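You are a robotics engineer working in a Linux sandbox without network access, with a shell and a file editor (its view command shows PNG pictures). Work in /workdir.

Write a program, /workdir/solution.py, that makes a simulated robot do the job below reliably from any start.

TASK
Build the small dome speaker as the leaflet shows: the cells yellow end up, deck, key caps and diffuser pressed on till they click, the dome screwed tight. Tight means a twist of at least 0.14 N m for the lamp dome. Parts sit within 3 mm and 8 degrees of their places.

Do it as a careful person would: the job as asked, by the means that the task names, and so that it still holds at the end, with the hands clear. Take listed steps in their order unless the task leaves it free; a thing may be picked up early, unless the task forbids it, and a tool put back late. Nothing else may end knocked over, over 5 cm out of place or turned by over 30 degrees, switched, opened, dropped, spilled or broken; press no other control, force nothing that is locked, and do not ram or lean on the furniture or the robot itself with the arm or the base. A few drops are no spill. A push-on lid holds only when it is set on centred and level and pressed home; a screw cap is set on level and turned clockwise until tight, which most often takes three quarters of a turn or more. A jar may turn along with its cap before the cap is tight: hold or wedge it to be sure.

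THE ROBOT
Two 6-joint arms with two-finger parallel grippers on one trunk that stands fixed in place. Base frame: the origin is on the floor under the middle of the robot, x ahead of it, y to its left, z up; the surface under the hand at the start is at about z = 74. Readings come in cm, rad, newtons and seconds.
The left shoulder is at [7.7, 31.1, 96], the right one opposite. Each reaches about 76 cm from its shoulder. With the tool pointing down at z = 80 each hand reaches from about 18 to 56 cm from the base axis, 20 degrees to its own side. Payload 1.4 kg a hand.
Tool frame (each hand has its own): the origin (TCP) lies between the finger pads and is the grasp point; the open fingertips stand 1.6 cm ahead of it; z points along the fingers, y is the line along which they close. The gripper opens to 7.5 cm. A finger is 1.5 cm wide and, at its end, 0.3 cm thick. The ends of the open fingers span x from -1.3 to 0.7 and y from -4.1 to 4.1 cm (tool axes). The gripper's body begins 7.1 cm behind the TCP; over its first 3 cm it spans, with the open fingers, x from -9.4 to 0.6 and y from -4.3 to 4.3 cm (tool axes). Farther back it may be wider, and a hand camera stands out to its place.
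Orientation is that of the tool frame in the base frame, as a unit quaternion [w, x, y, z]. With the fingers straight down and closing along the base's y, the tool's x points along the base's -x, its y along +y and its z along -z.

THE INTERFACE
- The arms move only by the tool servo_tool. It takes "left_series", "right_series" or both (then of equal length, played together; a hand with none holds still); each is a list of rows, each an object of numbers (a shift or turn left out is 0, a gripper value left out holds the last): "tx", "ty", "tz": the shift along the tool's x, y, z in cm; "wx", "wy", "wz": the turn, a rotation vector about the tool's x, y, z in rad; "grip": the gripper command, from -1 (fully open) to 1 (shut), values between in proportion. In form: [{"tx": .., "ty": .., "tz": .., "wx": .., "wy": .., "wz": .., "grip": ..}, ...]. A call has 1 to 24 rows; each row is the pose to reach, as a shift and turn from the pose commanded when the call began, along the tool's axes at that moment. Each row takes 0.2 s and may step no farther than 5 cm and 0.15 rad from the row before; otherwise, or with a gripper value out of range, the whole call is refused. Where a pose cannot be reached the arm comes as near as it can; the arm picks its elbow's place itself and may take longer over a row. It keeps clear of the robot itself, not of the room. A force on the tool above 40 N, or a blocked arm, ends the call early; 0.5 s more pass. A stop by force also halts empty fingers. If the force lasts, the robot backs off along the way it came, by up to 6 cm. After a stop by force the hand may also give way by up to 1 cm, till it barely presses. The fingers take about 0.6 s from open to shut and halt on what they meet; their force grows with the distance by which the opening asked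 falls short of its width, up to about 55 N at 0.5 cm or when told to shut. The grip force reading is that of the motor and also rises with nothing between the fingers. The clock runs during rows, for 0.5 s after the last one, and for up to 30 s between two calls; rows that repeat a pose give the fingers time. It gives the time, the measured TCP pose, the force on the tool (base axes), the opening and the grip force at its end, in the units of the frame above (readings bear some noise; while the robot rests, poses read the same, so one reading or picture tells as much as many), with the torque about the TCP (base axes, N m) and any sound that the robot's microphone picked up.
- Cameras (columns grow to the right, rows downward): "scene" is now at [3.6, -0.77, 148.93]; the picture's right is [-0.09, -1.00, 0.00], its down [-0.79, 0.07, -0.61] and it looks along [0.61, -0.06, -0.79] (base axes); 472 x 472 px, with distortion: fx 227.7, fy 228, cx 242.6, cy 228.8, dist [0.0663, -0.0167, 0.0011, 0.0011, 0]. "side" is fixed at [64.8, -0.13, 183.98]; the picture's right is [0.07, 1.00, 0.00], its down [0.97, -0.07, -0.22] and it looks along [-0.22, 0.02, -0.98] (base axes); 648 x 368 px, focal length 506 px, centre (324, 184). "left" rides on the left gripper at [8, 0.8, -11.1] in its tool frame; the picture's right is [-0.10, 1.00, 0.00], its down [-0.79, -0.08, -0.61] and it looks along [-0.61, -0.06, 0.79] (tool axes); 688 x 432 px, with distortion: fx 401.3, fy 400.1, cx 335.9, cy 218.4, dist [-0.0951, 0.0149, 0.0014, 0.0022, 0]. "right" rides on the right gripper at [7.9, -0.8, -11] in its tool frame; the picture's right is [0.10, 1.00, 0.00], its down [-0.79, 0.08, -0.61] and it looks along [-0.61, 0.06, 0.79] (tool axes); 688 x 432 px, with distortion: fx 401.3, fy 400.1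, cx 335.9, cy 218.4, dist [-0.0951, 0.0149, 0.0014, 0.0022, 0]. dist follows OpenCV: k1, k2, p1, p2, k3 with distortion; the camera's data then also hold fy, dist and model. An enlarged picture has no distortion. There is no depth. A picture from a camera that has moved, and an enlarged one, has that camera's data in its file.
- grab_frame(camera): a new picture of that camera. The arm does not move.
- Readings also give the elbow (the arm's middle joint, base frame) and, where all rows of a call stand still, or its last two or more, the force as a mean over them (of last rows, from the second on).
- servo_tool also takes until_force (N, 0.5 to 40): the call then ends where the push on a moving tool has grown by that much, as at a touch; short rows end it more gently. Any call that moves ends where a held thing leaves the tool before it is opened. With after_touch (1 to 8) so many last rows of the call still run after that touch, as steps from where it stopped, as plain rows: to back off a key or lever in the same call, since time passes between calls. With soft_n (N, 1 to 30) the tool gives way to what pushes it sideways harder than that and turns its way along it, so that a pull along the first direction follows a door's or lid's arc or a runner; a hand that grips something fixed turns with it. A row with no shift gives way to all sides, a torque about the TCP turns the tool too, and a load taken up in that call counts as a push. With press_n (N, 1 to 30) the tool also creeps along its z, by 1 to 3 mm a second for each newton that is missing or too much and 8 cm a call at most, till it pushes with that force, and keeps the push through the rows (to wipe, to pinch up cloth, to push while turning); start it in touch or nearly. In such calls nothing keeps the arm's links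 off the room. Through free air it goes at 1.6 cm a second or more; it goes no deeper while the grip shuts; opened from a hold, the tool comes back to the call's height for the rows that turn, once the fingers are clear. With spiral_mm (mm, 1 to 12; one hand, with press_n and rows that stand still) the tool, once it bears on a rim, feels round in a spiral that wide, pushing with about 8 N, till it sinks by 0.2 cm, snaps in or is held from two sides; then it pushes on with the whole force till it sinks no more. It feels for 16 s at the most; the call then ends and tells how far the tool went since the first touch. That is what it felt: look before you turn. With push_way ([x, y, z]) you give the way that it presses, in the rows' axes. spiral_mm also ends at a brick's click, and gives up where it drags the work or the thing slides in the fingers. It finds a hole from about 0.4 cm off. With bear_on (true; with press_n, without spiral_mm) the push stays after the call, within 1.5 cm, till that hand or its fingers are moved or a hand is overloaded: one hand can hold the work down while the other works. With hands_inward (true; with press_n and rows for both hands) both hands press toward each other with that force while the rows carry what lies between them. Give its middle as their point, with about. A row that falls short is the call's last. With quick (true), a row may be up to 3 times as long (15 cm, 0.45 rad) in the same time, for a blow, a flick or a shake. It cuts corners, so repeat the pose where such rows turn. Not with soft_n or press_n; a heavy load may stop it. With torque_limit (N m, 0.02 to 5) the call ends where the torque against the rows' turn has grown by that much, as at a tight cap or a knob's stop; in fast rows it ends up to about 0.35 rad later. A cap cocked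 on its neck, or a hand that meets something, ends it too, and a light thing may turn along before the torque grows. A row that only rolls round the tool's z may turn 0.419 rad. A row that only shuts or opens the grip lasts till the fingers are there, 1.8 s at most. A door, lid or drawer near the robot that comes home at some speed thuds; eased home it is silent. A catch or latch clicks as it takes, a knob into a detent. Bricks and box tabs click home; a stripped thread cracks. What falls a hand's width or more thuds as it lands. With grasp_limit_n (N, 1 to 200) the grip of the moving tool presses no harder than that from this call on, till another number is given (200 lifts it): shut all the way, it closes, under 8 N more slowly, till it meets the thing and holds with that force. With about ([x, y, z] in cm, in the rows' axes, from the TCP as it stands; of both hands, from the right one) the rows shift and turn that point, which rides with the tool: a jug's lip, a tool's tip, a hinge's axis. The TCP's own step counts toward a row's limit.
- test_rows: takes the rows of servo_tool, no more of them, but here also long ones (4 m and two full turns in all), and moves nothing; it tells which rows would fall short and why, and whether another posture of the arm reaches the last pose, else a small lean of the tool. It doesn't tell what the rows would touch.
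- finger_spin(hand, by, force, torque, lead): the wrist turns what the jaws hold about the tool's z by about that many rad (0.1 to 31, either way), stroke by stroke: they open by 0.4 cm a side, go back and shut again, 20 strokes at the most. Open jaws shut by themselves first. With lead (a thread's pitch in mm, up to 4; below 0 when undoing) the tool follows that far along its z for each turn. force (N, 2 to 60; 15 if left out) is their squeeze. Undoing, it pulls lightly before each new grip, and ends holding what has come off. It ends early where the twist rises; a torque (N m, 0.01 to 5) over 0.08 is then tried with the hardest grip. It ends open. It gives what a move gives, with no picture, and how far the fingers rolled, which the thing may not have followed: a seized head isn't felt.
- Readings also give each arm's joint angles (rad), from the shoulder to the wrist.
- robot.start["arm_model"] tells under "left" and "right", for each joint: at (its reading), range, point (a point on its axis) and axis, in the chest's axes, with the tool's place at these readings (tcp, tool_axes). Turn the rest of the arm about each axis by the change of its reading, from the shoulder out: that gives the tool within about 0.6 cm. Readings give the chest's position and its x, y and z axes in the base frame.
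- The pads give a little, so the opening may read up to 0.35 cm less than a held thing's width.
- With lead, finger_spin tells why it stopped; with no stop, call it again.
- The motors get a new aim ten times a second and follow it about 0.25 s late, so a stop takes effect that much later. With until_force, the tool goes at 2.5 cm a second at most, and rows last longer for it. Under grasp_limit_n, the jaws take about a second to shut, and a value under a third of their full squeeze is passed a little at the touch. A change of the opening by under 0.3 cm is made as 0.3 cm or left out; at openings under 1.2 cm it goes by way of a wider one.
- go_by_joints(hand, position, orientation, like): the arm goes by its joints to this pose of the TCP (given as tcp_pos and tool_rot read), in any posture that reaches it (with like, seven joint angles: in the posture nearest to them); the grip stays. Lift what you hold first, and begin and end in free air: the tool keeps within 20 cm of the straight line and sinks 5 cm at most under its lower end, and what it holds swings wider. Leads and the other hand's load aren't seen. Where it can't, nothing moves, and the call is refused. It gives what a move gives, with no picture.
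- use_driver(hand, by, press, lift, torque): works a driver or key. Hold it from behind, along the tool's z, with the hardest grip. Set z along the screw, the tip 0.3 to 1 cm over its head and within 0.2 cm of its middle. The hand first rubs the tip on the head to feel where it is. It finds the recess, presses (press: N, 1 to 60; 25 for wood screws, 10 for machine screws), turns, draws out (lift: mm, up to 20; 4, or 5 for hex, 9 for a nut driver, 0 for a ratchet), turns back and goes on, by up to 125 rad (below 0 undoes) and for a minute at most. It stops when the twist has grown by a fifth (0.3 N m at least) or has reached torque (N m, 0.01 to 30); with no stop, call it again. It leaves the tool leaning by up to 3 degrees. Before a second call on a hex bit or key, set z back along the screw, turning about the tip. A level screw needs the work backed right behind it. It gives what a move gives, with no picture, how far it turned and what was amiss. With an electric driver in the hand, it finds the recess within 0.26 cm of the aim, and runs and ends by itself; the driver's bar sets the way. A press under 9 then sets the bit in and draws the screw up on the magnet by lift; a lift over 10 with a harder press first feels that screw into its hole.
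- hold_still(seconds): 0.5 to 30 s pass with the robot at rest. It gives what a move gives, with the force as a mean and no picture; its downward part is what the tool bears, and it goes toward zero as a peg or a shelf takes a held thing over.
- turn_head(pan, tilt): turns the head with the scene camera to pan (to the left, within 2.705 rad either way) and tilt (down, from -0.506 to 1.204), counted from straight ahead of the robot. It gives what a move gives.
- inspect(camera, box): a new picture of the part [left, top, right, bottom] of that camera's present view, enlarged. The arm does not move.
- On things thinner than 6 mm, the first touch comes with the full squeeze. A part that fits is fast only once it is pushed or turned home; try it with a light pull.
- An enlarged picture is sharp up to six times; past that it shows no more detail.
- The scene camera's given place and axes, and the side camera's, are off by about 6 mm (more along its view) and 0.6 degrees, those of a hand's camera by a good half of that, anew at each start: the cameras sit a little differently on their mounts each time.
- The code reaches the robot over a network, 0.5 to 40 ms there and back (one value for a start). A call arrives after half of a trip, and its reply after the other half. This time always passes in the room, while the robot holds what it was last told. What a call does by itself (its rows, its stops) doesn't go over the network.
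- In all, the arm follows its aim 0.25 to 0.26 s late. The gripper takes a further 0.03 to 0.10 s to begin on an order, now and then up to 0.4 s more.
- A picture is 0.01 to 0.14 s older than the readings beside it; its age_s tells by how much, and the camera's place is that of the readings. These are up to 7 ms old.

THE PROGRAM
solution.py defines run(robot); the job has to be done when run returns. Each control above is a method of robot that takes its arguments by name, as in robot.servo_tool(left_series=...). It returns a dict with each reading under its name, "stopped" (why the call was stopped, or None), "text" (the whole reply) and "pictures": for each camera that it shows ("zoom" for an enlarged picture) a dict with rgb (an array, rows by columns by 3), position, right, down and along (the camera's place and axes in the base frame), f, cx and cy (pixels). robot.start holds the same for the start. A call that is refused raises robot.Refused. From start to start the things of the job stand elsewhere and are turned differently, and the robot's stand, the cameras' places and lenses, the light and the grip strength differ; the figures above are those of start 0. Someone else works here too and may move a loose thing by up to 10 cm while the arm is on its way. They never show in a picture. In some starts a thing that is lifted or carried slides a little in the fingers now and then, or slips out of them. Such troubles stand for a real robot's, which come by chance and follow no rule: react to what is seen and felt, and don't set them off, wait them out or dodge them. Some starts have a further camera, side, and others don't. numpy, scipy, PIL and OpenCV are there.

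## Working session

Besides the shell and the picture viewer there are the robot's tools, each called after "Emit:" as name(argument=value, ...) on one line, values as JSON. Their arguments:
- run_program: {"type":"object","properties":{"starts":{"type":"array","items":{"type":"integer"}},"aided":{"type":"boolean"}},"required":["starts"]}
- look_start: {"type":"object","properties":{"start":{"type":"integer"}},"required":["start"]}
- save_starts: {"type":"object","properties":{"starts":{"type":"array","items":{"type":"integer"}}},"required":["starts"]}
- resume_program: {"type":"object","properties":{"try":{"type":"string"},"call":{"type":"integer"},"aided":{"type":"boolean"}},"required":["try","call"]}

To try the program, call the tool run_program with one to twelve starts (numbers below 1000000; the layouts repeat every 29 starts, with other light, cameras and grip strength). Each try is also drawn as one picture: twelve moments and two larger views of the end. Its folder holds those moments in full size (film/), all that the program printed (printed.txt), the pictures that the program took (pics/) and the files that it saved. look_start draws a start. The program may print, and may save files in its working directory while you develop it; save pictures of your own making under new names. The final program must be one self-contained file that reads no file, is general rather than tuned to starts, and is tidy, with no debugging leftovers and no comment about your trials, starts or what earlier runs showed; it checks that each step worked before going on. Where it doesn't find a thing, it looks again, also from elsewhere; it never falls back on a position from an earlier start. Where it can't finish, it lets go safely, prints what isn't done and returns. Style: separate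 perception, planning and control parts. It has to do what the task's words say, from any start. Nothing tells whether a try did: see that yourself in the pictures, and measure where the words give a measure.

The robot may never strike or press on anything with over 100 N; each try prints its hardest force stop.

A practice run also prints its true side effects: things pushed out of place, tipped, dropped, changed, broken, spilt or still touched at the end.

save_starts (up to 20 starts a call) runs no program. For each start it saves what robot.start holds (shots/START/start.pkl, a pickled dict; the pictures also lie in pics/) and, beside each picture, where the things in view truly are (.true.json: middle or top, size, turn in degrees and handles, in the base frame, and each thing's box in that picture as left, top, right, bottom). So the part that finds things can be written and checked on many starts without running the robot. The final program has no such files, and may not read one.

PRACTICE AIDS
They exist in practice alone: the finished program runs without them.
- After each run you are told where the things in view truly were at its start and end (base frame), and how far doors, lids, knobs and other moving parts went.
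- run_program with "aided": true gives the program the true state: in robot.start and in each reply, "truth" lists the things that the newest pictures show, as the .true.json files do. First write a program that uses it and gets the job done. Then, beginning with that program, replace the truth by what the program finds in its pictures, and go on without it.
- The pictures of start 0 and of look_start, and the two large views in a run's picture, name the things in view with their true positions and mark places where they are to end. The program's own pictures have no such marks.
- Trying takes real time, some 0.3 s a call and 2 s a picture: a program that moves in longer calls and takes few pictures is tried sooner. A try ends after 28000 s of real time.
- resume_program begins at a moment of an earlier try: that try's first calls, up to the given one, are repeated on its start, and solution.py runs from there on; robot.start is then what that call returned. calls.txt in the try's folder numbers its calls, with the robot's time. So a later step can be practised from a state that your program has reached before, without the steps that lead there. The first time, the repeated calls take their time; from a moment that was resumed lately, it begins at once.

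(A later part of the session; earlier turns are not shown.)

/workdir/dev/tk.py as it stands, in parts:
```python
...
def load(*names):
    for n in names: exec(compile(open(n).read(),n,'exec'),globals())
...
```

```bash
cd /workdir; cat src/15_parts.py src/20_view.py dev/tk.py dev/kin.py dev/base.py
```

```text
POST_X, POST_TOP, SHOULDER = 3.2, 10.5, 5.48
CUP_X, CUP_Y, CUP_TOP, FOOT_FLOOR, FOOT_LEDGE = 1.35, -2.0, 3.22, 1.82, 1.0
STEM_X, STEM_Y, DECK_FLOOR = 1.9, -3.29, 1.0


def foot_shape():
    shape = Shape().turned([(0, 0.4, "dark"), (4.68, 0.4, "dark", 0.6), (4.68, FOOT_LEDGE, "dark"),
                            (4.33, FOOT_LEDGE, "dark", 0.5), (4.33, 1.6, "dark"),
                            (4.13, FOOT_FLOOR, "dark"), (0, FOOT_FLOOR, "dark")])
    for side in (-1, 1):
        shape.turned([(0.58, FOOT_FLOOR, "dark"), (0.58, SHOULDER, "dark"), (0.29, SHOULDER, "steel"),
                      (0.29, 10.38, "any"), (0.16, POST_TOP, "any"), (0, POST_TOP, "any")], (side * POST_X, 0))
        shape.turned([(1.285, FOOT_FLOOR, "white"), (1.285, CUP_TOP, "white"), (1.03, CUP_TOP, "white"),
                      (0.91, 3.1, "any"), (0.91, FOOT_FLOOR, "dark")], (side * CUP_X, CUP_Y))
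    return shape


def cell_shape():
    return Shape().turned([(0, 0, "blue"), (0.875, 0, "blue"), (0.875, 2.7, "yellow"), (0.89, 3.35, "yellow"),
                           (0.35, 3.35, "any"), (0.35, 3.45, "any"), (0, 3.45, "any")])


def board_shape():
    shape = Shape().turned([(0, 0, "green"), (4, 0, "green", 0.5), (4, 0.16, "green"), (0, 0.16, "green")],
                           drilled=True)
    for side in (-1, 1):
        shape.hole((side * POST_X, 0), 0.35, 0, 0.16, "green")
    shape.box((0, 0), (0.92, 0.93), 0.16, 1.5, "steel", 0.5)
    for at, half in (((-0.2, -2.56), (0.59, 0.45)), ((-2.24, -1.56), (0.35, 0.25)),
                     ((1.86, -1.56), (0.25, 0.45)), ((0, 2.3), (0.5, 0.3))):
        shape.box(at, half, 0.16, 0.28, "black")
    return shape


def spacer_shape():
    return Shape().turned([(0.34, 0, "orange"), (0.645, 0, "orange"), (0.645, 1.6, "orange"),
                           (0.42, 1.6, "orange"), (0.34, 1.52, "orange"), (0.34, 0, "orange", 0)])


def driver_shape():
    shape = Shape().turned([(0, 0, "zinc"), (4, 0, "zinc", 0.5), (4, 0.3, "zinc"), (2.5, 0.3, "any"),
                            (1.6, 1.06, "black", 0), (1.69, 1.06, "black"), (1.69, 1.95, "black"),
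                            (0, 1.95, "black")], drilled=True)
    for side in (-1, 1):
        shape.hole((side * POST_X, 0), 0.34, 0, 0.3, "zinc")
    return shape


def grille_shape():
    return Shape().turned([(4.4, 0, "slate"), (4.7, 0, "slate"), (4.7, 9, "slate"), (4.4, 9, "slate"),
                           (4.4, 0, "slate", 0)])


def deck_shape():
    top = DECK_FLOOR
    shape = Shape().turned([(0, 0, "dark"), (4.3, 0, "dark", 0.3), (4.3, 0.4, "dark", 0), (4.7, 0.4, "dark"),
                            (4.7, top, "dark"), (2.45, top, "dark"), (2.45, 2.0, "dark"), (2.35, 2.1, "dark"),
                            (2.1, 2.1, "dark"), (2.1, top, "dark"), (0.29, top, "dark"), (0.29, 1.8, "dark"),
                            (0.22, 1.87, "dark"), (0, 1.87, "dark")], drilled=True)
    for side, colour in ((-1, "red"), (1, "yellow")):
        shape.hole((side * POST_X, 0), 0.34, 0, top, "dark")
        shape.turned([(0.2, top, colour), (0.2, 1.5, colour), (0.14, 1.56, colour), (0, 1.56, colour)],
                     (side * STEM_X, STEM_Y))
    for i, colour in enumerate(("red", "orange", "yellow", "lime", "cyan", "blue", "purple", "pink")):
        at = 1.65 * np.array([np.cos(i * np.pi / 4), np.sin(i * np.pi / 4)])
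        shape.box(at, (0.22, 0.22), top, top + 0.06, colour)
    return shape


def cap_shape(colour):
    return Shape().turned([(0, 0, colour), (0.595, 0, colour), (0.595, 1.0, colour), (0.5, 1.1, colour),
                           (0, 1.1, colour)])


def diffuser_shape():
    return Shape().turned([(0, 0, "any"), (1.1, 0, "any"), (1.1, 2.6, "any", 0.2), (0.6, 3.8, "any"),
                           (0, 3.8, "any")])


def dome_shape():
    crown = [(2.73 * np.cos(a), 3.67 + 2.73 * np.sin(a), "purple", 0) for a in np.linspace(0, np.pi / 2, 9)]
    return Shape().turned([(0, 0, "purple"), (2.78, 0, "purple"), (2.78, 1.2, "purple", 0.3),
                           (2.73, 1.2, "purple", 0)] + crown)


# ======================================================================
# Perception
# ======================================================================

OPPONENTS = np.array([[1 / 3, 1 / 3, 1 / 3], [1.3, -1.3, 0], [0.5, 0.5, -1]], np.float32)


def tone(rgb):
    """Log brightness and two colour contrasts, which shadows hardly change."""
    return np.log(np.asarray(rgb, np.float32) + 10) @ OPPONENTS.T


TONES = tone(list(COLOURS.values()))


class View:
    """One picture with its lens; frame is the camera's pose in the base frame as it is read."""

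    def __init__(self, picture):
        self.rgb = picture["rgb"]
        self.height, self.width = self.rgb.shape[:2]
        self.focal = np.array([picture["f"], picture.get("fy", picture["f"])], float)
        self.centre = np.array([picture["cx"], picture["cy"]], float) - 0.5
        self.dist = np.array(picture.get("dist", np.zeros(5)), float)
        axes = np.c_[picture["right"], picture["down"], picture["along"]]
        self.frame = pose(picture["position"], rot(rotvec(axes)))
        self._blurred = {}

    def project(self, points):
        """Pixels of points given in the camera's frame."""
        points = np.asarray(points, float)
        depth = np.maximum(points[..., 2], 0.1)
        x, y = np.clip(points[..., 0] / depth, -2, 2), np.clip(points[..., 1] / depth, -2, 2)
        k1, k2, p1, p2, k3 = self.dist
        r2 = np.minimum(x * x + y * y, 2.5)
        gain = 1 + r2 * (k1 + r2 * (k2 + r2 * k3))
        bent = np.stack([x * gain + 2 * p1 * x * y + p2 * (r2 + 2 * x * x),
                         y * gain + p1 * (r2 + 2 * y * y) + 2 * p2 * x * y], -1)
        return bent * self.focal + self.centre

    def rays(self, pixels):
        """Directions in the camera's frame, scaled to unit depth."""
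        pixels = np.asarray(pixels, float)
        rays = np.ones(pixels.shape[:-1] + (3,))
        rays[..., :2] = (pixels - self.centre) / self.focal
        for _ in range(6 if self.dist.any() else 0):
            rays[..., :2] += (pixels - self.project(rays)) / self.focal
        return rays

    def contains(self, pixels, margin=3):
        return ((pixels >= margin) & (pixels <= np.array([self.width, self.height]) - 1 - margin)).all(-1)

    def blurred(self, blur):
        if blur not in self._blurred:
            self._blurred[blur] = cv2.GaussianBlur(self.rgb.astype(np.float32), (0, 0), blur)
        return self._blurred[blur]

    def grain(self, blur):
        """The edge strength below which a peak may be mere noise."""
        if ("grain", blur) not in self._blurred:
            steps = np.linalg.norm(np.diff(tone(self.blurred(blur)[::4]), axis=1), axis=-1)
            self._blurred["grain", blur] = 0.03 + 3.5 * np.hypot(blur, 1.0) * float(np.median(steps))
        return self._blurred["grain", blur]

    def sample(self, pixels, blur):
        flat = pixels.reshape(len(pixels), -1, 2).astype(np.float32)
        values = cv2.remap(self.blurred(blur), flat, None, cv2.INTER_LINEAR, borderMode=cv2.BORDER_REPLICATE)
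        return values.reshape(pixels.shape[:-1] + (3,))


def cast_scene(bodies, rays):
    """First hits of camera rays among (shape, pose in the camera's frame) pairs."""
    best, colour = np.full(len(rays), np.inf), np.full(len(rays), GROUND)
    for shape, frame in bodies:
        t, found = shape.cast(inverse(frame)[:3, 3], rays @ frame[:3, :3])
        colour = np.where(t < best, found, colour)
        best = np.minimum(t, best)
    return best, colour


class Outline:
    """The edges of a shape that a view should show, with the contrast expected across each."""

    def __init__(self, view, shape, frame, others=(), spacing=7.0):
        self.view = view
        pixel = max(frame[2, 3], 5.0) / view.focal[0]
        points, along, outward, weights, numbers = shape.edges(inverse(frame)[:3, 3], spacing * pixel)
        bodies = [(shape, frame), *others]
        placed = apply(frame, points)
        keep = (placed[:, 2] > 2) & view.contains(view.project(placed))
        keep[keep] = cast_scene(bodies, apply(frame, points + 0.012 * outward)[keep])[0] > 0.998
        self.points, self.along = points[keep], along[keep]
        self.weights, self.numbers = weights[keep], numbers[keep]
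        self.count = len(self.points)
        if not self.count:
            return
        pixels, normals = self.place(frame)
        sides = [cast_scene(bodies, view.rays(pixels + s * 1.5 * normals)) for s in (-1, 1)]
        (depth_a, colour_a), (depth_b, colour_b) = sides
        contrast = TONES[colour_b] - TONES[colour_a]
        size = np.linalg.norm(contrast, axis=1)
        known = (colour_a != UNKNOWN) & (colour_b != UNKNOWN) & (size > 0.4)
        self.contrast = unit(contrast) * known[:, None]
        step = np.abs(np.minimum(depth_a, 1e3) - np.minimum(depth_b, 1e3)) > 0.25 + 6 * pixel
        self.weights = self.weights * np.where(known, 1.0, np.where(step | (colour_a != colour_b), 0.6, 0.3))

    def place(self, frame):
        """Pixels of the samples and the edge normals there."""
        pixels = self.view.project(apply(frame, self.points))
        tangents = unit(self.view.project(apply(frame, self.points + 0.01 * self.along)) - pixels)
        return pixels, np.c_[tangents[:, 1], -tangents[:, 0]]

    def response(self, gradients):
        """How well tone gradients (samples x ... x 3) match the expected contrasts."""
        contrast = self.contrast.reshape((self.count,) + (1,) * (gradients.ndim - 2) + (3,))
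        size = np.linalg.norm(gradients, axis=-1)
        signed = np.maximum((gradients * contrast).sum(-1), 0.25 * size)
        return np.where(contrast.any(-1), signed, size)

    def profiles(self, frame, reach, blur):
        """Edge strength along each normal, averaged over a short stretch of the edge."""
        pixels, normals = self.place(frame)
        stride = max(1.0, 0.7 * blur)
        count = int(np.ceil(reach / stride)) + 2
        offsets = np.arange(-count, count + 1) * stride
        tangents = np.c_[-normals[:, 1], normals[:, 0]]
        grid = (pixels[:, None, None] + offsets[None, :, None, None] * normals[:, None, None]
                + np.array([-2.0, 0.0, 2.0])[None, None, :, None] * tangents[:, None, None])
        values = self.view.sample(grid, blur).mean(2)
        # The logarithm draws an edge toward its dark side, so the finest search does without it.
        values = tone(values) if reach > 6 else values / (values.mean(1, keepdims=True) + 10) @ OPPONENTS.T
        gradients = (values[:, 2:] - values[:, :-2]) * np.hypot(blur, 1.0) / stride
        return offsets[1:-1], self.response(gradients) * self.view.contains(grid[:, 1:-1, 1], 1)

    def peaks(self, frame, reach, blur, keep):
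        """For each sample the offsets of the strongest edges along its normal and a trust in each."""
        offsets, strength = self.profiles(frame, reach, blur)
        left, middle, right = strength[:, :-2], strength[:, 1:-1], strength[:, 2:]
        heights = middle * ((middle >= left) & (middle > right))
        best = np.argsort(-heights, 1)[:, :keep]
        a, b, c, height = (np.take_along_axis(x, best, 1) for x in (left, middle, right, heights))
        fraction = np.clip(0.5 * (a - c) / np.minimum(a - 2 * b + c, -1e-6), -0.5, 0.5)
        floor = self.view.grain(blur)
        trust = height ** 2 / (height ** 2 + floor ** 2) * (0.5 + 0.5 * height / (height + 0.2))
        return offsets[1:-1][best] + fraction * (offsets[1] - offsets[0]), trust

    def slopes(self, frame):
        """Motion of each sample along its normal per step of the shape along its own axes."""
        pixels, normals = self.place(frame)
        moved = [self.view.project(apply(nudged(frame, 1e-4 * step), self.points)) for step in np.eye(6)]
        return np.stack([((m - pixels) * normals).sum(1) for m in moved], 1) / 1e-4


def descend(outline, frame, prior, reach, blur, steps, widths):
    """Pulls each trial step onto the nearby edges; returns the best step, its score and its information.

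    prior is (step to the expected pose, information about it), both along the shape's axes.
    """
    offsets, trust = outline.peaks(frame, reach, blur, 5 if reach > 6 else 2)
    slopes, (expected, certainty) = outline.slopes(frame), prior
    for width in widths:
        miss = offsets[None] - (steps @ slopes.T)[..., None]
        merit = trust[None] * np.exp(-0.5 * (miss / width) ** 2)
        best = merit.argmax(2)[..., None]
        weights = np.take_along_axis(merit, best, 2)[..., 0] * outline.weights
        miss = np.take_along_axis(miss, best, 2)[..., 0]
        information = (slopes.T[None] * weights[:, None]) @ slopes / max(width, 1.0) ** 2
        pull = (weights * miss) @ slopes / max(width, 1.0) ** 2 + (expected - steps) @ certainty
        steps = steps + np.linalg.solve(information + certainty, pull[..., None])[..., 0]
    stray = steps - expected
    scores = weights.sum(1) - 0.5 * ((stray @ certainty) * stray).sum(1)
    winner = scores.argmax()
    return steps[winner], scores[winner], information[winner]
import glob,pickle,os,sys,json
import numpy as np
np.set_printoptions(precision=3, suppress=True, linewidth=170)
def load(*names):
    for n in names: exec(compile(open(n).read(),n,'exec'),globals())
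load('/workdir/src/00_head.py','/workdir/src/10_shape.py','/workdir/src/15_parts.py','/workdir/src/20_view.py')
from PIL import Image
def draw(view,items,gam=0.55,scale=2,res=None):
    im=(255*(view.rgb/255.)**gam).astype(np.uint8); im=cv2.resize(im,None,fx=scale,fy=scale,interpolation=cv2.INTER_CUBIC)
    for k,(o,fr) in enumerate(items):
        if not o.count: continue
        px,n=o.place(fr); off,tr=o.matches(fr,3,1.0)
        for p,a,t in zip(px,off,tr):
            c=(0,255,0) if abs(a)<1.0 and t>0.3 else (255,0,0)
            cv2.circle(im,tuple(np.round(((p+0.5)*scale-0.5)*16).astype(int)),20,c,-1,cv2.LINE_AA,4)
    return im
def sheet(ims,cols,out='/tmp/a.png',rot=True):
    h=max(i.shape[0] for i in ims); w=max(i.shape[1] for i in ims)
    W=np.zeros((h*((len(ims)+cols-1)//cols),w*cols,3),np.uint8)
    for k,i in enumerate(ims):
        if rot: i=i[::-1,::-1]
        W[(k//cols)*h:(k//cols)*h+i.shape[0],(k%cols)*w:(k%cols)*w+i.shape[1]]=i
    Image.fromarray(W).save(out)
def tpose(t):
    return upright(t['centre'][0],t['centre'][1],t['foot_top_z'][0],t['yaw']*DEG)

def _matches(self,frame,reach,blur):
    off,tr=self.peaks(frame,reach,blur,3); k=(tr*np.exp(-0.5*(off/(0.5*reach))**2)).argmax(1)[:,None]
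    return np.take_along_axis(off,k,1)[:,0],np.take_along_axis(tr,k,1)[:,0]
Outline.matches=_matches
def multistart(v,sh,fr,n=150,reach=24,others=()):
    rng=np.random.default_rng(0); f0=fr; C=np.diag(1/np.array([2,2,2,.05,.05,.05])**2)
    for reach,blur,n,widths in((reach,1.5,n,(5,4,3,3,2,2,1.5,1.5,1.5)),(10,1.2,60,(3,2,2,1.5,1.2,1.2)),(4,1.,1,(1.5,1,1,1))):
        o=Outline(v,sh,fr,others); J=o.slopes(fr)
        cov=np.linalg.inv(J.T@J/o.count*6/(0.45*reach)**2+C)
        st=rng.multivariate_normal(np.zeros(6),cov,n); st[0]=0
        step,sc,inf=descend(o,fr,(difference(fr,f0),C),reach,blur,st,widths); fr=nudged(fr,step)
    return fr,sc/o.weights.sum()

def shift_search(v,shape,fr,R=90,blur=3.0,others=()):
    o=Outline(v,shape,fr,others,spacing=12); px,n=o.place(fr)
    g=np.arange(-R,R+1,3.); sh=np.stack(np.meshgrid(g,g),-1).reshape(-1,2)
    P=px[:,None]+sh[None]
    G=(tone(v.sample(P+n[:,None]*2,blur))-tone(v.sample(P-n[:,None]*2,blur)))*blur/2
    r=o.response(G); sc=(r/(r+0.2)*o.weights[:,None]).sum(0)
    s=sh[sc.argmax()]; c=fr[:3,3]; a=v.rays(v.project(c)+s)
    return pose(rotation=turn_between(c,a))@fr
class Kin:
    J=[0,1,3,4,5,6]
    def __init__(s,start,side):
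        m=start['arm_model'][side]; J=s.J
        s.at=np.array(m['at'])[J]; s.rng=np.array(m['range'])[J]
        C=np.array(start['chest axes']).T; c=np.array(start['chest position'])
        s.pt=np.array(m['point'])[J]@C.T+c; s.ax=np.array(m['axis'])[J]@C.T
        s.ax/=np.linalg.norm(s.ax,axis=1)[:,None]
        s.tcp=C@np.array(m['tcp'])+c; s.R0=Rot.from_matrix(C@np.array(m['tool_axes']).T).as_matrix()
    def fk(s,q,jac=False):
        R=np.eye(3); t=np.zeros(3); A=[];P=[]
        Rs=Rot.from_rotvec(s.ax*(q-s.at)[:,None]).as_matrix()
        for i in range(6):
            A.append(R@s.ax[i]); P.append(R@s.pt[i]+t)
            t=t+R@(s.pt[i]-Rs[i]@s.pt[i]); R=R@Rs[i]
        p=R@s.tcp+t; Rt=R@s.R0
        if not jac: return p,Rt
        A=np.array(A);P=np.array(P)
        return p,Rt,np.vstack([np.cross(A,p-P).T,A.T]),P
    def ik(s,p,R,q=None):
        if q is None:
            q=s.at.copy(); 
            d=np.array(p)-s.pt[0]; d0=s.tcp-s.pt[0]
            q[0]+=s.ax[0,2]*(np.arctan2(d[1],d[0])-np.arctan2(d0[1],d0[0])); q[1:]=[0.7,1.1,1.1,1.57,0]
        for it in range(60):
            pp,RR,Jm,_=s.fk(q,True)
            e=np.r_[p-pp,20*Rot.from_matrix(R@RR.T).as_rotvec()]; Jm[3:]*=20
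            if np.linalg.norm(e)<1e-3: break
            dq=np.linalg.solve(Jm.T@Jm+0.5*np.eye(6),Jm.T@e)
            q=np.clip(q+dq*min(1,0.4/np.abs(dq).max()),s.rng[:,0],s.rng[:,1])
        return q,np.linalg.norm(e)
def pose(yaw,tilt): return rz(yaw)@DOWN@ry(-tilt)
CAMP={'left':np.array([8,0.8,-11.1]),'right':np.array([7.9,-0.8,-11.])}
def lookpose(side,P,yaw,tilt,ang,dist):
    """tool pose so that P is seen at ang from tool z, dist from the camera"""
    R=pose(yaw,tilt); d=np.array([-np.sin(ang),0,np.cos(ang)])*dist+CAMP[side]*[1,0,1]
    return np.array(P)-R@d,R
import numpy as np, json, pickle
from scipy.spatial.transform import Rotation as Rot
np.set_printoptions(precision=3, suppress=True, linewidth=160)
def q2R(q): return Rot.from_quat([q[1],q[2],q[3],q[0]]).as_matrix()
def R2q(R):
    q=Rot.from_matrix(R).as_quat(); return [q[3],q[0],q[1],q[2]]
def rz(a): return Rot.from_rotvec([0,0,a]).as_matrix()
def ry(a): return Rot.from_rotvec([0,a,0]).as_matrix()
def rx(a): return Rot.from_rotvec([a,0,0]).as_matrix()
DOWN=np.diag([-1.,1,-1])
class Arm:
    def __init__(s,robot,side):
        s.robot=robot; s.side=side; s.upd(robot.start); s.cp=s.p.copy(); s.cR=s.R.copy()
    def upd(s,r):
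        s.r=r; s.p=np.array(r[s.side+'_tcp_pos']); s.R=q2R(r[s.side+'_tool_rot'])
    def rows(s,p,R,step=4.0,astep=0.14,grip=None):
        d=s.cR.T@(np.array(p)-s.cp); w=Rot.from_matrix(s.cR.T@R).as_rotvec()
        n=max(1,int(np.ceil(max(np.linalg.norm(d)/step,np.linalg.norm(w)/astep))))
        out=[]
        for i in range(1,n+1):
            a=i/n; row=dict(zip(['tx','ty','tz','wx','wy','wz'],map(float,np.r_[d*a,w*a])))
            if grip is not None: row['grip']=grip
            out.append(row)
        return out
    def go(s,p,R=None,step=4.0,astep=0.14,grip=None,hold=0,**kw):
        R=s.cR if R is None else R
        rows=s.rows(p,R,step,astep,grip); rows+=[rows[-1]]*hold
        r=s.robot.servo_tool(**{s.side+'_series':rows},**kw)
        s.cp=np.array(p,float); s.cR=R; s.upd(r); return r
    def err(s):
        return s.p-s.cp, np.degrees(Rot.from_matrix(s.R@s.cR.T).as_rotvec())
def proj(pic,P):
    d=np.asarray(P,float)-pic['position']; x=d@pic['right']/(d@pic['along']); y=d@pic['down']/(d@pic['along'])
    if 'dist' in pic:
        k1,k2,p1,p2,k3=pic['dist']; r2=x*x+y*y; g=1+k1*r2+k2*r2*r2+k3*r2**3
        x,y=x*g+2*p1*x*y+p2*(r2+2*x*x), y*g+p1*(r2+2*y*y)+2*p2*x*y
    return np.stack([pic['f']*x+pic['cx'],pic.get('fy',pic['f'])*y+pic['cy']],-1)
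def zoom(robot,cam,P,w,pic=None):
    pic=pic or robot.grab_frame(camera=cam)['pictures'][cam]
    H,W=pic['rgb'].shape[:2]; u,v=proj(pic,P); h=w*H/W
    u=np.clip(u,w/2,W-w/2); v=np.clip(v,h/2,H-h/2)
    return robot.inspect(camera=cam,box=[float(u-w/2),float(v-h/2),float(u+w/2),float(v+h/2)])['pictures']['zoom']
```

```bash
cd /workdir; cat dev/cal1.py dev/cal2.py dev/fing.py dev/mont.py; cat solution.py | tail -60; ls start0/pics; cat shots/0/pics/000_scene.true.json | head -80
```

```text
from tk import *
SH={'speaker foot':foot_shape(),'circuit board':board_shape()}
out={}
for s in(2,18,14):
    log,start=pickle.load(open(f'../runs/008_start{s}/log.pkl','rb')); res=[]; ims=[]
    for e in log:
        v=View(e['zoom']); T=tpose(e['truth']); sh=SH[e['name']]
        fr=shift_search(v,sh,inverse(v.frame)@T,R=120); fr,sc=multistart(v,sh,fr); fr,sc=multistart(v,sh,fr)
        C=T@inverse(fr); tool=pose(e['p'],e['R']); true=C@inverse(v.frame)@tool
        print(s,e['side'],'%.2f'%sc,np.array(e['q'])[[0,1,3,4,5,6]],'dp',true[:3,3]-tool[:3,3],'dw',rotvec(true[:3,:3]@tool[:3,:3].T)/DEG,'dtool',difference(tool,true)[3:]/DEG)
        res.append(dict(side=e['side'],sc=sc,q=np.array(e['q'])[[0,1,3,4,5,6]],fr=fr,T=T,cam=v.frame,tool=tool,cmd=pose(e['cp'],e['cR'])))
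        ims.append(draw(v,[(Outline(v,sh,fr),fr)],scale=0.55))
    out[s]=(res,{k:v for k,v in start.items() if k!='pictures'})
    sheet(ims[:20:2]+ims[31:51:2],5,f'/tmp/c{s}.png')
pickle.dump(out,open('cal1.pkl','wb'))
from tk import *
from scipy.optimize import least_squares
exec(open('base.py').read().replace('def zoom','def _zoom'),G:={}); exec(open('kin.py').read(),G); Kin=G['Kin']
out=pickle.load(open('cal1.pkl','rb'))
for s,(res,start) in out.items():
  for side in('right','left'):
    rs=[r for r in res if r['side']==side and r['sc']>0.5]; K=Kin(start,side)
    S=np.array([np.sign(r['q'][0]-p['q'][0]) for r,p in zip(rs,[rs[0]]+rs[:-1])])
    JJ=[]
    for r in rs:
        p,R,J,P=K.fk(r['q'],True); JJ.append((J,P,p))
    def grav(J,P,p):
        A=J[3:].T; com=(P[5]+p)/2
        return np.array([np.cross(com-P[i],[0,0,-1])@A[i] for i in range(6)])/40
    def model(x,mode):
        e=[]
        for r,(J,P,p),sg in zip(rs,JJ,S):
            dq=x[:6].copy()
            if mode>=1: dq[0]+=x[16]*sg
            if mode>=2: dq+=x[17:23]*grav(J,P,p)
            tw=J@dq; tool=pose(r['tool'][:3,3]+tw[:3],rot(tw[3:])@r['tool'][:3,:3])
            cam=nudged(tool,x[6:12])@inverse(r['tool'])@r['cam']
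            T=nudged(r['T'],[x[12],x[13],x[14],0,0,x[15]])
            C=T@inverse(r['fr']); X=inverse(r['cam'])@r['tool']
            a=cam@X; b=C@X
            e.append(np.r_[b[:3,3]-a[:3,3],rotvec(b[:3,:3]@a[:3,:3].T)/DEG])
        return np.array(e)
    pr=np.r_[[0.03]*6,[0.4]*3,[0.01]*3,0.03,0.03,0.2,0.005,0.01,[0.02]*6]
    for mode in(0,1,2):
        f=lambda x:np.r_[(model(x,mode)/np.r_[[0.04]*3,[0.08]*3]).ravel(),x/pr]
        x=least_squares(f,np.zeros(23),loss='soft_l1').x; e=model(x,mode)
        print(s,side,len(rs),mode,'rms',e.std(0),'dq',x[:6]/DEG,'\n      cam',x[6:9],x[9:12]/DEG,'obj',x[12:15],x[15]/DEG,'bl',x[16]/DEG,'g',x[17:]/DEG)
    if s==18: print(np.c_[S,e])
from tk import *
from scipy.spatial import cKDTree
from scipy.optimize import least_squares
def finger(d,gap):
    s=Shape()
    L=[(1.6,d['a0'],d['b0'],d['i0'],d['o0'],d['o0']),(d['z1'],d['a1'],d['b1'],d['i1'],d['o1'],d['p1']),(d['z2'],d['a2'],d['b2'],d['i2'],d['o2'],d['p2'])]
    for sg in(-1,1):
        for k in range(2):
            c=[]
            for z,a,b,i,o,p in L[k:k+2]:
                c+=[(b,sg*(gap/2+i),z),(b,sg*(gap/2+o),z),(a,sg*(gap/2+p),z),(a,sg*(gap/2+i),z)]
            s.block(c,'finger',[(j,j+4) for j in range(4)]+([(j,(j+1)%4) for j in range(4)] if k==0 else []))
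    return s
d0=dict(a0=-.45,b0=.6,i0=0,o0=.2,z1=-.7,a1=-2.6,b1=.65,i1=0.02,o1=.75,p1=0.7,z2=-4.0,a2=-5.7,b2=.65,i2=0.25,o2=2.3,p2=2.0)
log=pickle.load(open('../runs/007_start0/log.pkl','rb'))
obs=[]
for k,e in enumerate(log):
    if e['name'] in('hand','finger') and e['side']!='scene':
        v=View(e['zoom']); T=pose(e['p']['left'],e['R']['left']); obs.append([v,inverse(v.frame)@T,e['gap']['left']]); print(k,e['name'],v.focal,e['gap']['left'])
ims=[]
for o in obs:
    v,fr,g=o; sh=finger(d0,g); fr=shift_search(v,sh,fr,R=150); fr,sc=multistart(v,sh,fr); o[1]=fr
    ims.append(draw(v,[(Outline(v,sh,fr),fr)],scale=1.0))
sheet([ims[i] for i in (0,1,4,5,6,8,9,11,13)],3)
pickle.dump([(o[0].__dict__|{'_blurred':{}},o[1],o[2]) for o in obs],open('/tmp/fobs.pkl','wb'))
import sys,glob
from PIL import Image, ImageDraw
def mont(fs,cols,out,scale=1.0,rot=False,gain=None):
    ims=[Image.open(f).convert('RGB') for f in fs]
    w=int(max(i.width for i in ims)*scale); h=int(max(i.height for i in ims)*scale)
    W=Image.new('RGB',(w*cols,h*((len(ims)+cols-1)//cols)))
    for k,(i,f) in enumerate(zip(ims,fs)):
        if rot: i=i.rotate(180)
        if gain: i=i.point(lambda v:int(255*(v/255)**gain))
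        i=i.resize((int(i.width*scale),int(i.height*scale)),Image.LANCZOS)
        ImageDraw.Draw(i).text((3,3),f.split('/')[-1],fill=(255,255,0))
        W.paste(i,((k%cols)*w,(k//cols)*h))
    W.save(out)
if __name__=='__main__':
    import argparse
    a=argparse.ArgumentParser(); a.add_argument('fs',nargs='+'); a.add_argument('-c',type=int,default=3); a.add_argument('-s',type=float,default=1); a.add_argument('-r',action='store_true'); a.add_argument('-g',type=float,default=None); a.add_argument('-o',default='/tmp/a.png')
    a=a.parse_args(); mont(a.fs,a.c,a.o,a.s,a.r,a.g)
        s.ax/=np.linalg.norm(s.ax,axis=1)[:,None]
        s.tcp=C@np.array(m['tcp'])+c; s.R0=Rot.from_matrix(C@np.array(m['tool_axes']).T).as_matrix()
    def fk(s,q,jac=False):
        R=np.eye(3); t=np.zeros(3); A=[];P=[]
        Rs=Rot.from_rotvec(s.ax*(q-s.at)[:,None]).as_matrix()
        for i in range(6):
            A.append(R@s.ax[i]); P.append(R@s.pt[i]+t)
            t=t+R@(s.pt[i]-Rs[i]@s.pt[i]); R=R@Rs[i]
        p=R@s.tcp+t; Rt=R@s.R0
        if not jac: return p,Rt
        A=np.array(A);P=np.array(P)
        return p,Rt,np.vstack([np.cross(A,p-P).T,A.T]),P
    def ik(s,p,R,q=None):
        if q is None:
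            q=s.at.copy(); 
            d=np.array(p)-s.pt[0]; d0=s.tcp-s.pt[0]
            q[0]+=s.ax[0,2]*(np.arctan2(d[1],d[0])-np.arctan2(d0[1],d0[0])); q[1:]=[0.7,1.1,1.1,1.57,0]
        for it in range(60):
            pp,RR,Jm,_=s.fk(q,True)
            e=np.r_[p-pp,20*Rot.from_matrix(R@RR.T).as_rotvec()]; Jm[3:]*=20
            if np.linalg.norm(e)<1e-3: break
            dq=np.linalg.solve(Jm.T@Jm+0.5*np.eye(6),Jm.T@e)
            q=np.clip(q+dq*min(1,0.4/np.abs(dq).max()),s.rng[:,0],s.rng[:,1])
        return q,np.linalg.norm(e)
def pose(yaw,tilt): return rz(yaw)@DOWN@ry(-tilt)
CAMP={'left':np.array([8,0.8,-11.1]),'right':np.array([7.9,-0.8,-11.])}
def lookpose(side,P,yaw,tilt,ang,dist):
    """tool pose so that P is seen at ang from tool z, dist from the camera"""
    R=pose(yaw,tilt); d=np.array([-np.sin(ang),0,np.cos(ang)])*dist+CAMP[side]*[1,0,1]
    return np.array(P)-R@d,R
def run(robot):
    arms={s:Arm(robot,s) for s in('left','right')}; Ks={s:Kin(robot.start,s) for s in arms}
    log=[]; D=np.radians
    T={t['name']:t for t in robot.start['truth']}
    def snap(side,name,size):
        P=np.array(T[name]['centre'])
        A=arms[side]; c=robot.start['pictures'][side]
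        R0=q2R(robot.start[side+'_tool_rot']); p0=np.array(robot.start[side+'_tcp_pos']); M=A.R@R0.T
        pic=dict(c,position=A.p+M@(c['position']-p0),right=M@c['right'],down=M@c['down'],along=M@c['along'])
        dist=np.linalg.norm(pic['position']-P)
        z=zoom(robot,side,P,min(680,pic['f']*size/dist*1.6),pic)
        r=robot.hold_still(seconds=0.5)
        log.append(dict(side=side,name=name,zoom=z,truth=T[name],q=A.r[side+'_joint angles'],p=A.p,R=A.R,cp=A.cp,cR=A.cR,after=r[side+'_tcp_pos']))
    rng=np.random.default_rng(1)
    for side,name,size,zmin in(('right','speaker foot',14,89),('left','circuit board',10,82)):
        A=arms[side]; P=np.array(T[name]['centre']); n=0; cands=[]
        while len(cands)<22:
            yaw=rng.uniform(-80,120); tilt=rng.uniform(0,30); ang=rng.uniform(17,30); dist=rng.uniform(19,32)
            p,R=lookpose(side,P,D(yaw),D(tilt),D(ang),dist)
            q,e=Ks[side].ik(p,R)
            if e>0.01 or q[2]<0.55 or q[3]>1.45 or p[2]<zmin or abs(q[5])>1.95: continue
            cands.append((yaw,p,R))
        cands.sort(key=lambda c:c[0]+rng.normal()*20)
        for yaw,p,R in cands:
            A.go(p,R,hold=5); snap(side,name,size)
        yaw,p,R=cands[11]; A.go(p,R,hold=5); snap(side,name,size)
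        for d in([1,0,0],[0,0,0],[0,1,0],[0,0,0],[0,-1,0],[0,0,0],[0,0,1],[0,0,0]):
            A.go(p+d,R,hold=5); snap(side,name,size)
        if side=='right': A.go([30,-35,97],pose(0,0))
    pickle.dump((log,robot.start),open('log.pkl','wb'))
000_left.json
000_left.png
000_right.json
000_right.png
000_scene.json
000_scene.png
000_side.json
000_side.png
{"time_s": 0.0, "things": [{"name": "speaker foot", "centre": [49.0, -6.7, 79.2], "size": [9.4, 9.4, 10.5], "yaw": 94.0, "tilt": 0, "foot_top_z": [74.0, 84.5], "box": [236, 237, 258, 263]}, {"name": "battery cell", "centre": [44.7, 22.7, 76.1], "size": [1.8, 1.8, 3.5], "yaw": -90.0, "tilt": 0, "foot_top_z": [74.4, 77.9], "box": [165, 260, 173, 269]}, {"name": "battery cell", "centre": [44.7, 17.2, 76.1], "size": [1.8, 1.8, 3.5], "yaw": -90.0, "tilt": 0, "foot_top_z": [74.4, 77.9], "box": [181, 260, 188, 268]}, {"name": "circuit board", "centre": [54.0, 23.2, 75.1], "size": [8.0, 8.0, 1.5], "yaw": -65.0, "tilt": 0, "foot_top_z": [74.4, 75.9], "box": [161, 237, 182, 255]}, {"name": "spacer sleeve", "centre": [44.7, 33.7, 75.2], "size": [1.3, 1.3, 1.6], "yaw": -90.0, "tilt": 0, "foot_top_z": [74.4, 76.0]}, {"name": "spacer sleeve", "centre": [44.7, 28.2, 75.2], "size": [1.3, 1.3, 1.6], "yaw": -90.0, "tilt": 0, "foot_top_z": [74.4, 76.0], "box": [152, 264, 157, 270]}, {"name": "speaker driver", "centre": [54.0, 35.2, 75.4], "size": [8.0, 8.0, 2.0], "yaw": -120.0, "tilt": 0, "foot_top_z": [74.4, 76.4], "box": [129, 240, 151, 258]}, {"name": "grille sleeve", "centre": [50.4, -40.2, 78.9], "size": [9.4, 9.4, 9.0], "yaw": -102.0, "tilt": 0, "foot_top_z": [74.4, 83.4], "box": [319, 222, 352, 254]}, {"name": "lamp deck", "centre": [53.7, -26.1, 75.4], "size": [9.4, 9.4, 2.1], "yaw": -67.0, "tilt": 0, "foot_top_z": [74.4, 76.5]},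 {"name": "power key cap", "centre": [45.4, -19.7, 74.9], "size": [1.2, 1.2, 1.1], "yaw": -102.0, "tilt": 0, "foot_top_z": [74.4, 75.5]}, {"name": "light key cap", "centre": [44.4, -24.1, 74.9], "size": [1.2, 1.2, 1.1], "yaw": -102.0, "tilt": 0, "foot_top_z": [74.4, 75.5]}, {"name": "light diffuser", "centre": [40.7, -41.2, 76.3], "size": [2.2, 2.2, 3.8], "yaw": -102.0, "tilt": 0, "foot_top_z": [74.4, 78.2], "box": [339, 258, 348, 267]}, {"name": "lamp dome", "centre": [43.8, -31.8, 77.6], "size": [5.6, 5.6, 6.4], "yaw": -102.0, "tilt": 0, "foot_top_z": [74.4, 80.8], "box": [308, 246, 327, 265]}, {"name": "right speaker tray", "centre": [48.9, -31.7, 74.7], "size": [29.0, 20.0, 1.4], "yaw": -102.0, "tilt": 0, "foot_top_z": [74.0, 75.4], "box": [273, 225, 355, 275]}, {"name": "left speaker tray", "centre": [50.5, 27.7, 74.7], "size": [29.0, 20.0, 1.4], "yaw": -90.0, "tilt": 0, "foot_top_z": [74.0, 75.4], "box": [112, 230, 198, 283]}]}
```

View /workdir/start0/pics/000_scene.png

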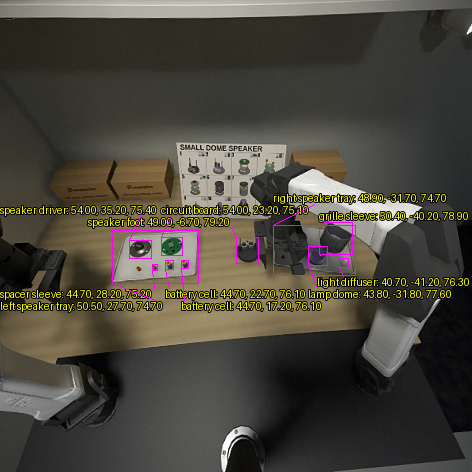

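```bash
cd /workdir; python3 - <<'E'
import json,glob
for s in range(20):
    T={}
    for f in glob.glob(f'shots/{s}/pics/*.true.json'):
        for t in json.load(open(f))['things']:
            T[(t['name'],tuple(t['centre']))]=t
    out=[]
    for n in ['speaker foot','battery cell','circuit board','spacer sleeve','speaker driver','grille sleeve','lamp deck','power key cap','light key cap','light diffuser','lamp dome']:
        out.append(n.split()[-1][:4]+' '+' '.join('%.0f,%.0f'%tuple(t['centre'][:2])+(',%.0f°'%t['yaw'] if n in('speaker foot','lamp deck') else '') for (k,_),t in T.items() if k==n))
    print(s,' | '.join(out))
E
ls runs/006_start0/pics | head -100 | tr '\n' ' '; ls runs/002_start0/pics
```

```text
0 foot 49,-7,94° | cell 45,23 45,17 | boar 54,23 | slee 45,34 45,28 | driv 54,35 | slee 50,-40 | deck 54,-26,-67° | cap 45,-20 | cap 44,-24 | diff 41,-41 | dome 44,-32
1 foot 58,-11,130° | cell 45,13 45,7 | boar 54,13 | slee 45,24 45,18 | driv 54,25 | slee 56,-48 | deck 55,-33,-50° | cap 45,-30 | cap 46,-34 | diff 48,-52 | dome 48,-42
2 foot 48,-15,-96° | cell 45,8 45,2 | boar 54,8 | slee 45,19 45,13 | driv 54,20 | slee 53,-53 | deck 56,-38,-64° | cap 47,-33 | cap 46,-37 | diff 43,-54 | dome 46,-45
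3 foot 57,-2,102° | cell 45,18 45,12 | boar 54,18 | slee 45,29 45,23 | driv 54,30 | slee 51,-46 | deck 55,-32,-69° | cap 47,-25 | cap 46,-30 | diff 41,-46 | dome 45,-37
4 foot 51,-22,77° | cell 45,8 45,2 | boar 54,8 | slee 45,19 45,13 | driv 54,20 | slee 56,-52 | deck 54,-38,-46° | cap 44,-35 | cap 44,-39 | diff 47,-56 | dome 46,-47
5 foot 59,3,27° | cell 45,23 45,17 | boar 54,23 | slee 45,34 45,28 | driv 54,35 | slee 54,-41 | deck 55,-27,-58° | cap  | cap 46,-26 | diff 45,-44 | dome 46,-34
6 foot 54,-14,-90° | cell 50,8 50,2 | boar 59,8 | slee 50,19 50,13 | driv 59,20 | slee 60,-55 | deck 61,-41,-59° | cap 52,-36 | cap 52,-40 | diff 50,-58 | dome 52,-48
7 foot 57,-4,68° | cell 45,23 45,17 | boar 54,23 | slee 45,34 45,28 | driv 54,35 | slee 52,-37 | deck 53,-23,-57° | cap 44,-18 | cap 44,-22 | diff 43,-40 | dome 44,-30
8 foot 58,-4,47° | cell 46,23 46,17 | boar 55,23 | slee 46,34 46,28 | driv 55,35 | slee 49,-39 | deck 54,-26,-75° | cap 47,-18 | cap 45,-22 | diff 39,-39 | dome 44,-30
9 foot 58,-6,-161° | cell 45,23 45,17 | boar 54,23 | slee 45,34 45,28 | driv 54,35 | slee 52,-41 | deck 54,-27,-60° | cap 45,-21 | cap 44,-26 | diff 43,-43 | dome 44,-34
10 foot 55,-11,-83° | cell 45,18 45,12 | boar 54,18 | slee 45,23 | driv 54,30 | slee 56,-45 | deck 54,-30,-48° | cap 44,-27 | cap 45,-31 | diff 47,-49 | dome 47,-39
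11 foot 51,-12,117° | cell 50,18 50,12 | boar 59,18 | slee  | driv 59,30 | slee 56,-45 | deck 59,-30,-62° | cap  | cap  | diff 47,-46 | dome 49,-37
12 foot 56,0,-109° | cell 45,23 45,17 | boar 54,23 | slee 45,34 45,28 | driv 54,35 | slee 51,-40 | deck 54,-26,-66° | cap 46,-20 | cap 45,-24 | diff 42,-41 | dome 44,-32
13 foot 56,-6,103° | cell 45,13 45,7 | boar 54,13 | slee 45,18 | driv 54,25 | slee 55,-49 | deck 54,-35,-51° | cap  | cap 45,-35 | diff 46,-53 | dome 47,-43
14 foot 51,-8,-89° | cell 45,13 45,7 | boar 54,13 | slee 45,24 45,18 | driv 54,25 | slee 55,-50 | deck 54,-36,-50° | cap 44,-32 | cap 45,-36 | diff 46,-54 | dome 47,-44
15 foot 54,-6,-78° | cell 50,18 50,12 | boar 59,18 | slee 50,23 | driv 59,30 | slee 59,-43 | deck 59,-29,-55° | cap  | cap  | diff 50,-46 | dome 51,-36
16 foot 57,-8,152° | cell 45,13 45,7 | boar 54,13 | slee 45,24 45,18 | driv 54,25 | slee 52,-48 | deck 54,-33,-60° | cap 45,-28 | cap 44,-32 | diff 43,-50 | dome 45,-40
17 foot 52,-12,125° | cell 50,18 50,12 | boar 59,18 | slee 50,29 | driv 59,30 | slee 57,-44 | deck 59,-29,-60° | cap  | cap  | diff 48,-46 | dome 50,-36
18 foot 49,-11,-108° | cell 45,13 45,7 | boar 54,13 | slee 45,24 45,18 | driv 54,25 | slee 53,-48 | deck 55,-34,-59° | cap  | cap  | diff 44,-50 | dome 46,-41
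19 foot 56,-8,22° | cell 45,13 45,7 | boar 54,13 | slee 45,24 45,18 | driv 54,25 | slee 54,-49 | deck 55,-34,-57° | cap 46,-30 | cap 46,-34 | diff 45,-52 | dome 46,-42
000_left.json 000_left.png 000_right.json 000_right.png 000_scene.json 000_scene.png 000_side.json 000_side.png 005_left.json 005_left.png 006_zoom.json 006_zoom.png 010_left.json 010_left.png 011_zoom.json 011_zoom.png 016_left.json 016_left.png 017_zoom.json 017_zoom.png 022_left.json 022_left.png 023_zoom.json 023_zoom.png 028_left.json 028_left.png 029_zoom.json 029_zoom.png 034_left.json 034_left.png 035_zoom.json 035_zoom.png 039_left.json 039_left.png 040_zoom.json 040_zoom.png 045_left.json 045_left.png 046_zoom.json 046_zoom.png 051_left.json 051_left.png 052_zoom.json 052_zoom.png 057_left.json 057_left.png 058_zoom.json 058_zoom.png 064_right.json 064_right.png 065_zoom.json 065_zoom.png 069_right.json 069_right.png 070_zoom.json 070_zoom.png 075_right.json 075_right.png 076_zoom.json 076_zoom.png 081_right.json 081_right.png 082_zoom.json 082_zoom.png 087_right.json 087_right.png 088_zoom.json 088_zoom.png 092_right.json 092_right.png 093_zoom.json 093_zoom.png 098_right.json 098_right.png 099_zoom.json 099_zoom.png 104_right.json 104_right.png 105_zoom.json 105_zoom.png 109_right.json 109_right.png 110_zoom.json 110_zoom.png 115_right.json 115_right.png 116_zoom.json 116_zoom.png 121_right.json 121_right.png 122_zoom.json 122_zoom.png 126_right.json 126_right.png 127_zoom.json 127_zoom.png 000_left.json
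000_left.png
000_right.json
000_right.png
000_scene.json
000_scene.png
000_side.json
000_side.png
001_zoom.json
001_zoom.png
002_zoom.json
002_zoom.png
003_zoom.json
003_zoom.png
004_zoom.json
004_zoom.png
005_zoom.json
005_zoom.png
006_zoom.json
006_zoom.png
007_zoom.json
007_zoom.png
008_zoom.json
008_zoom.png
```

```bash
cd /workdir; python3 dev/mont.py runs/006_start0/pics/*zoom.png -c 5 -s 0.5 -r -g 0.6 -o /tmp/a.png; python3 dev/mont.py runs/002_start0/pics/00[1-8]_zoom.png -c 4 -s 0.9 -g 0.7 -o /tmp/b.png; python3 dev/mont.py runs/007_start0/pics/*zoom.png -c 5 -s 0.5 -r -g 0.6 -o /tmp/c.png
```

```text
(no output)
```

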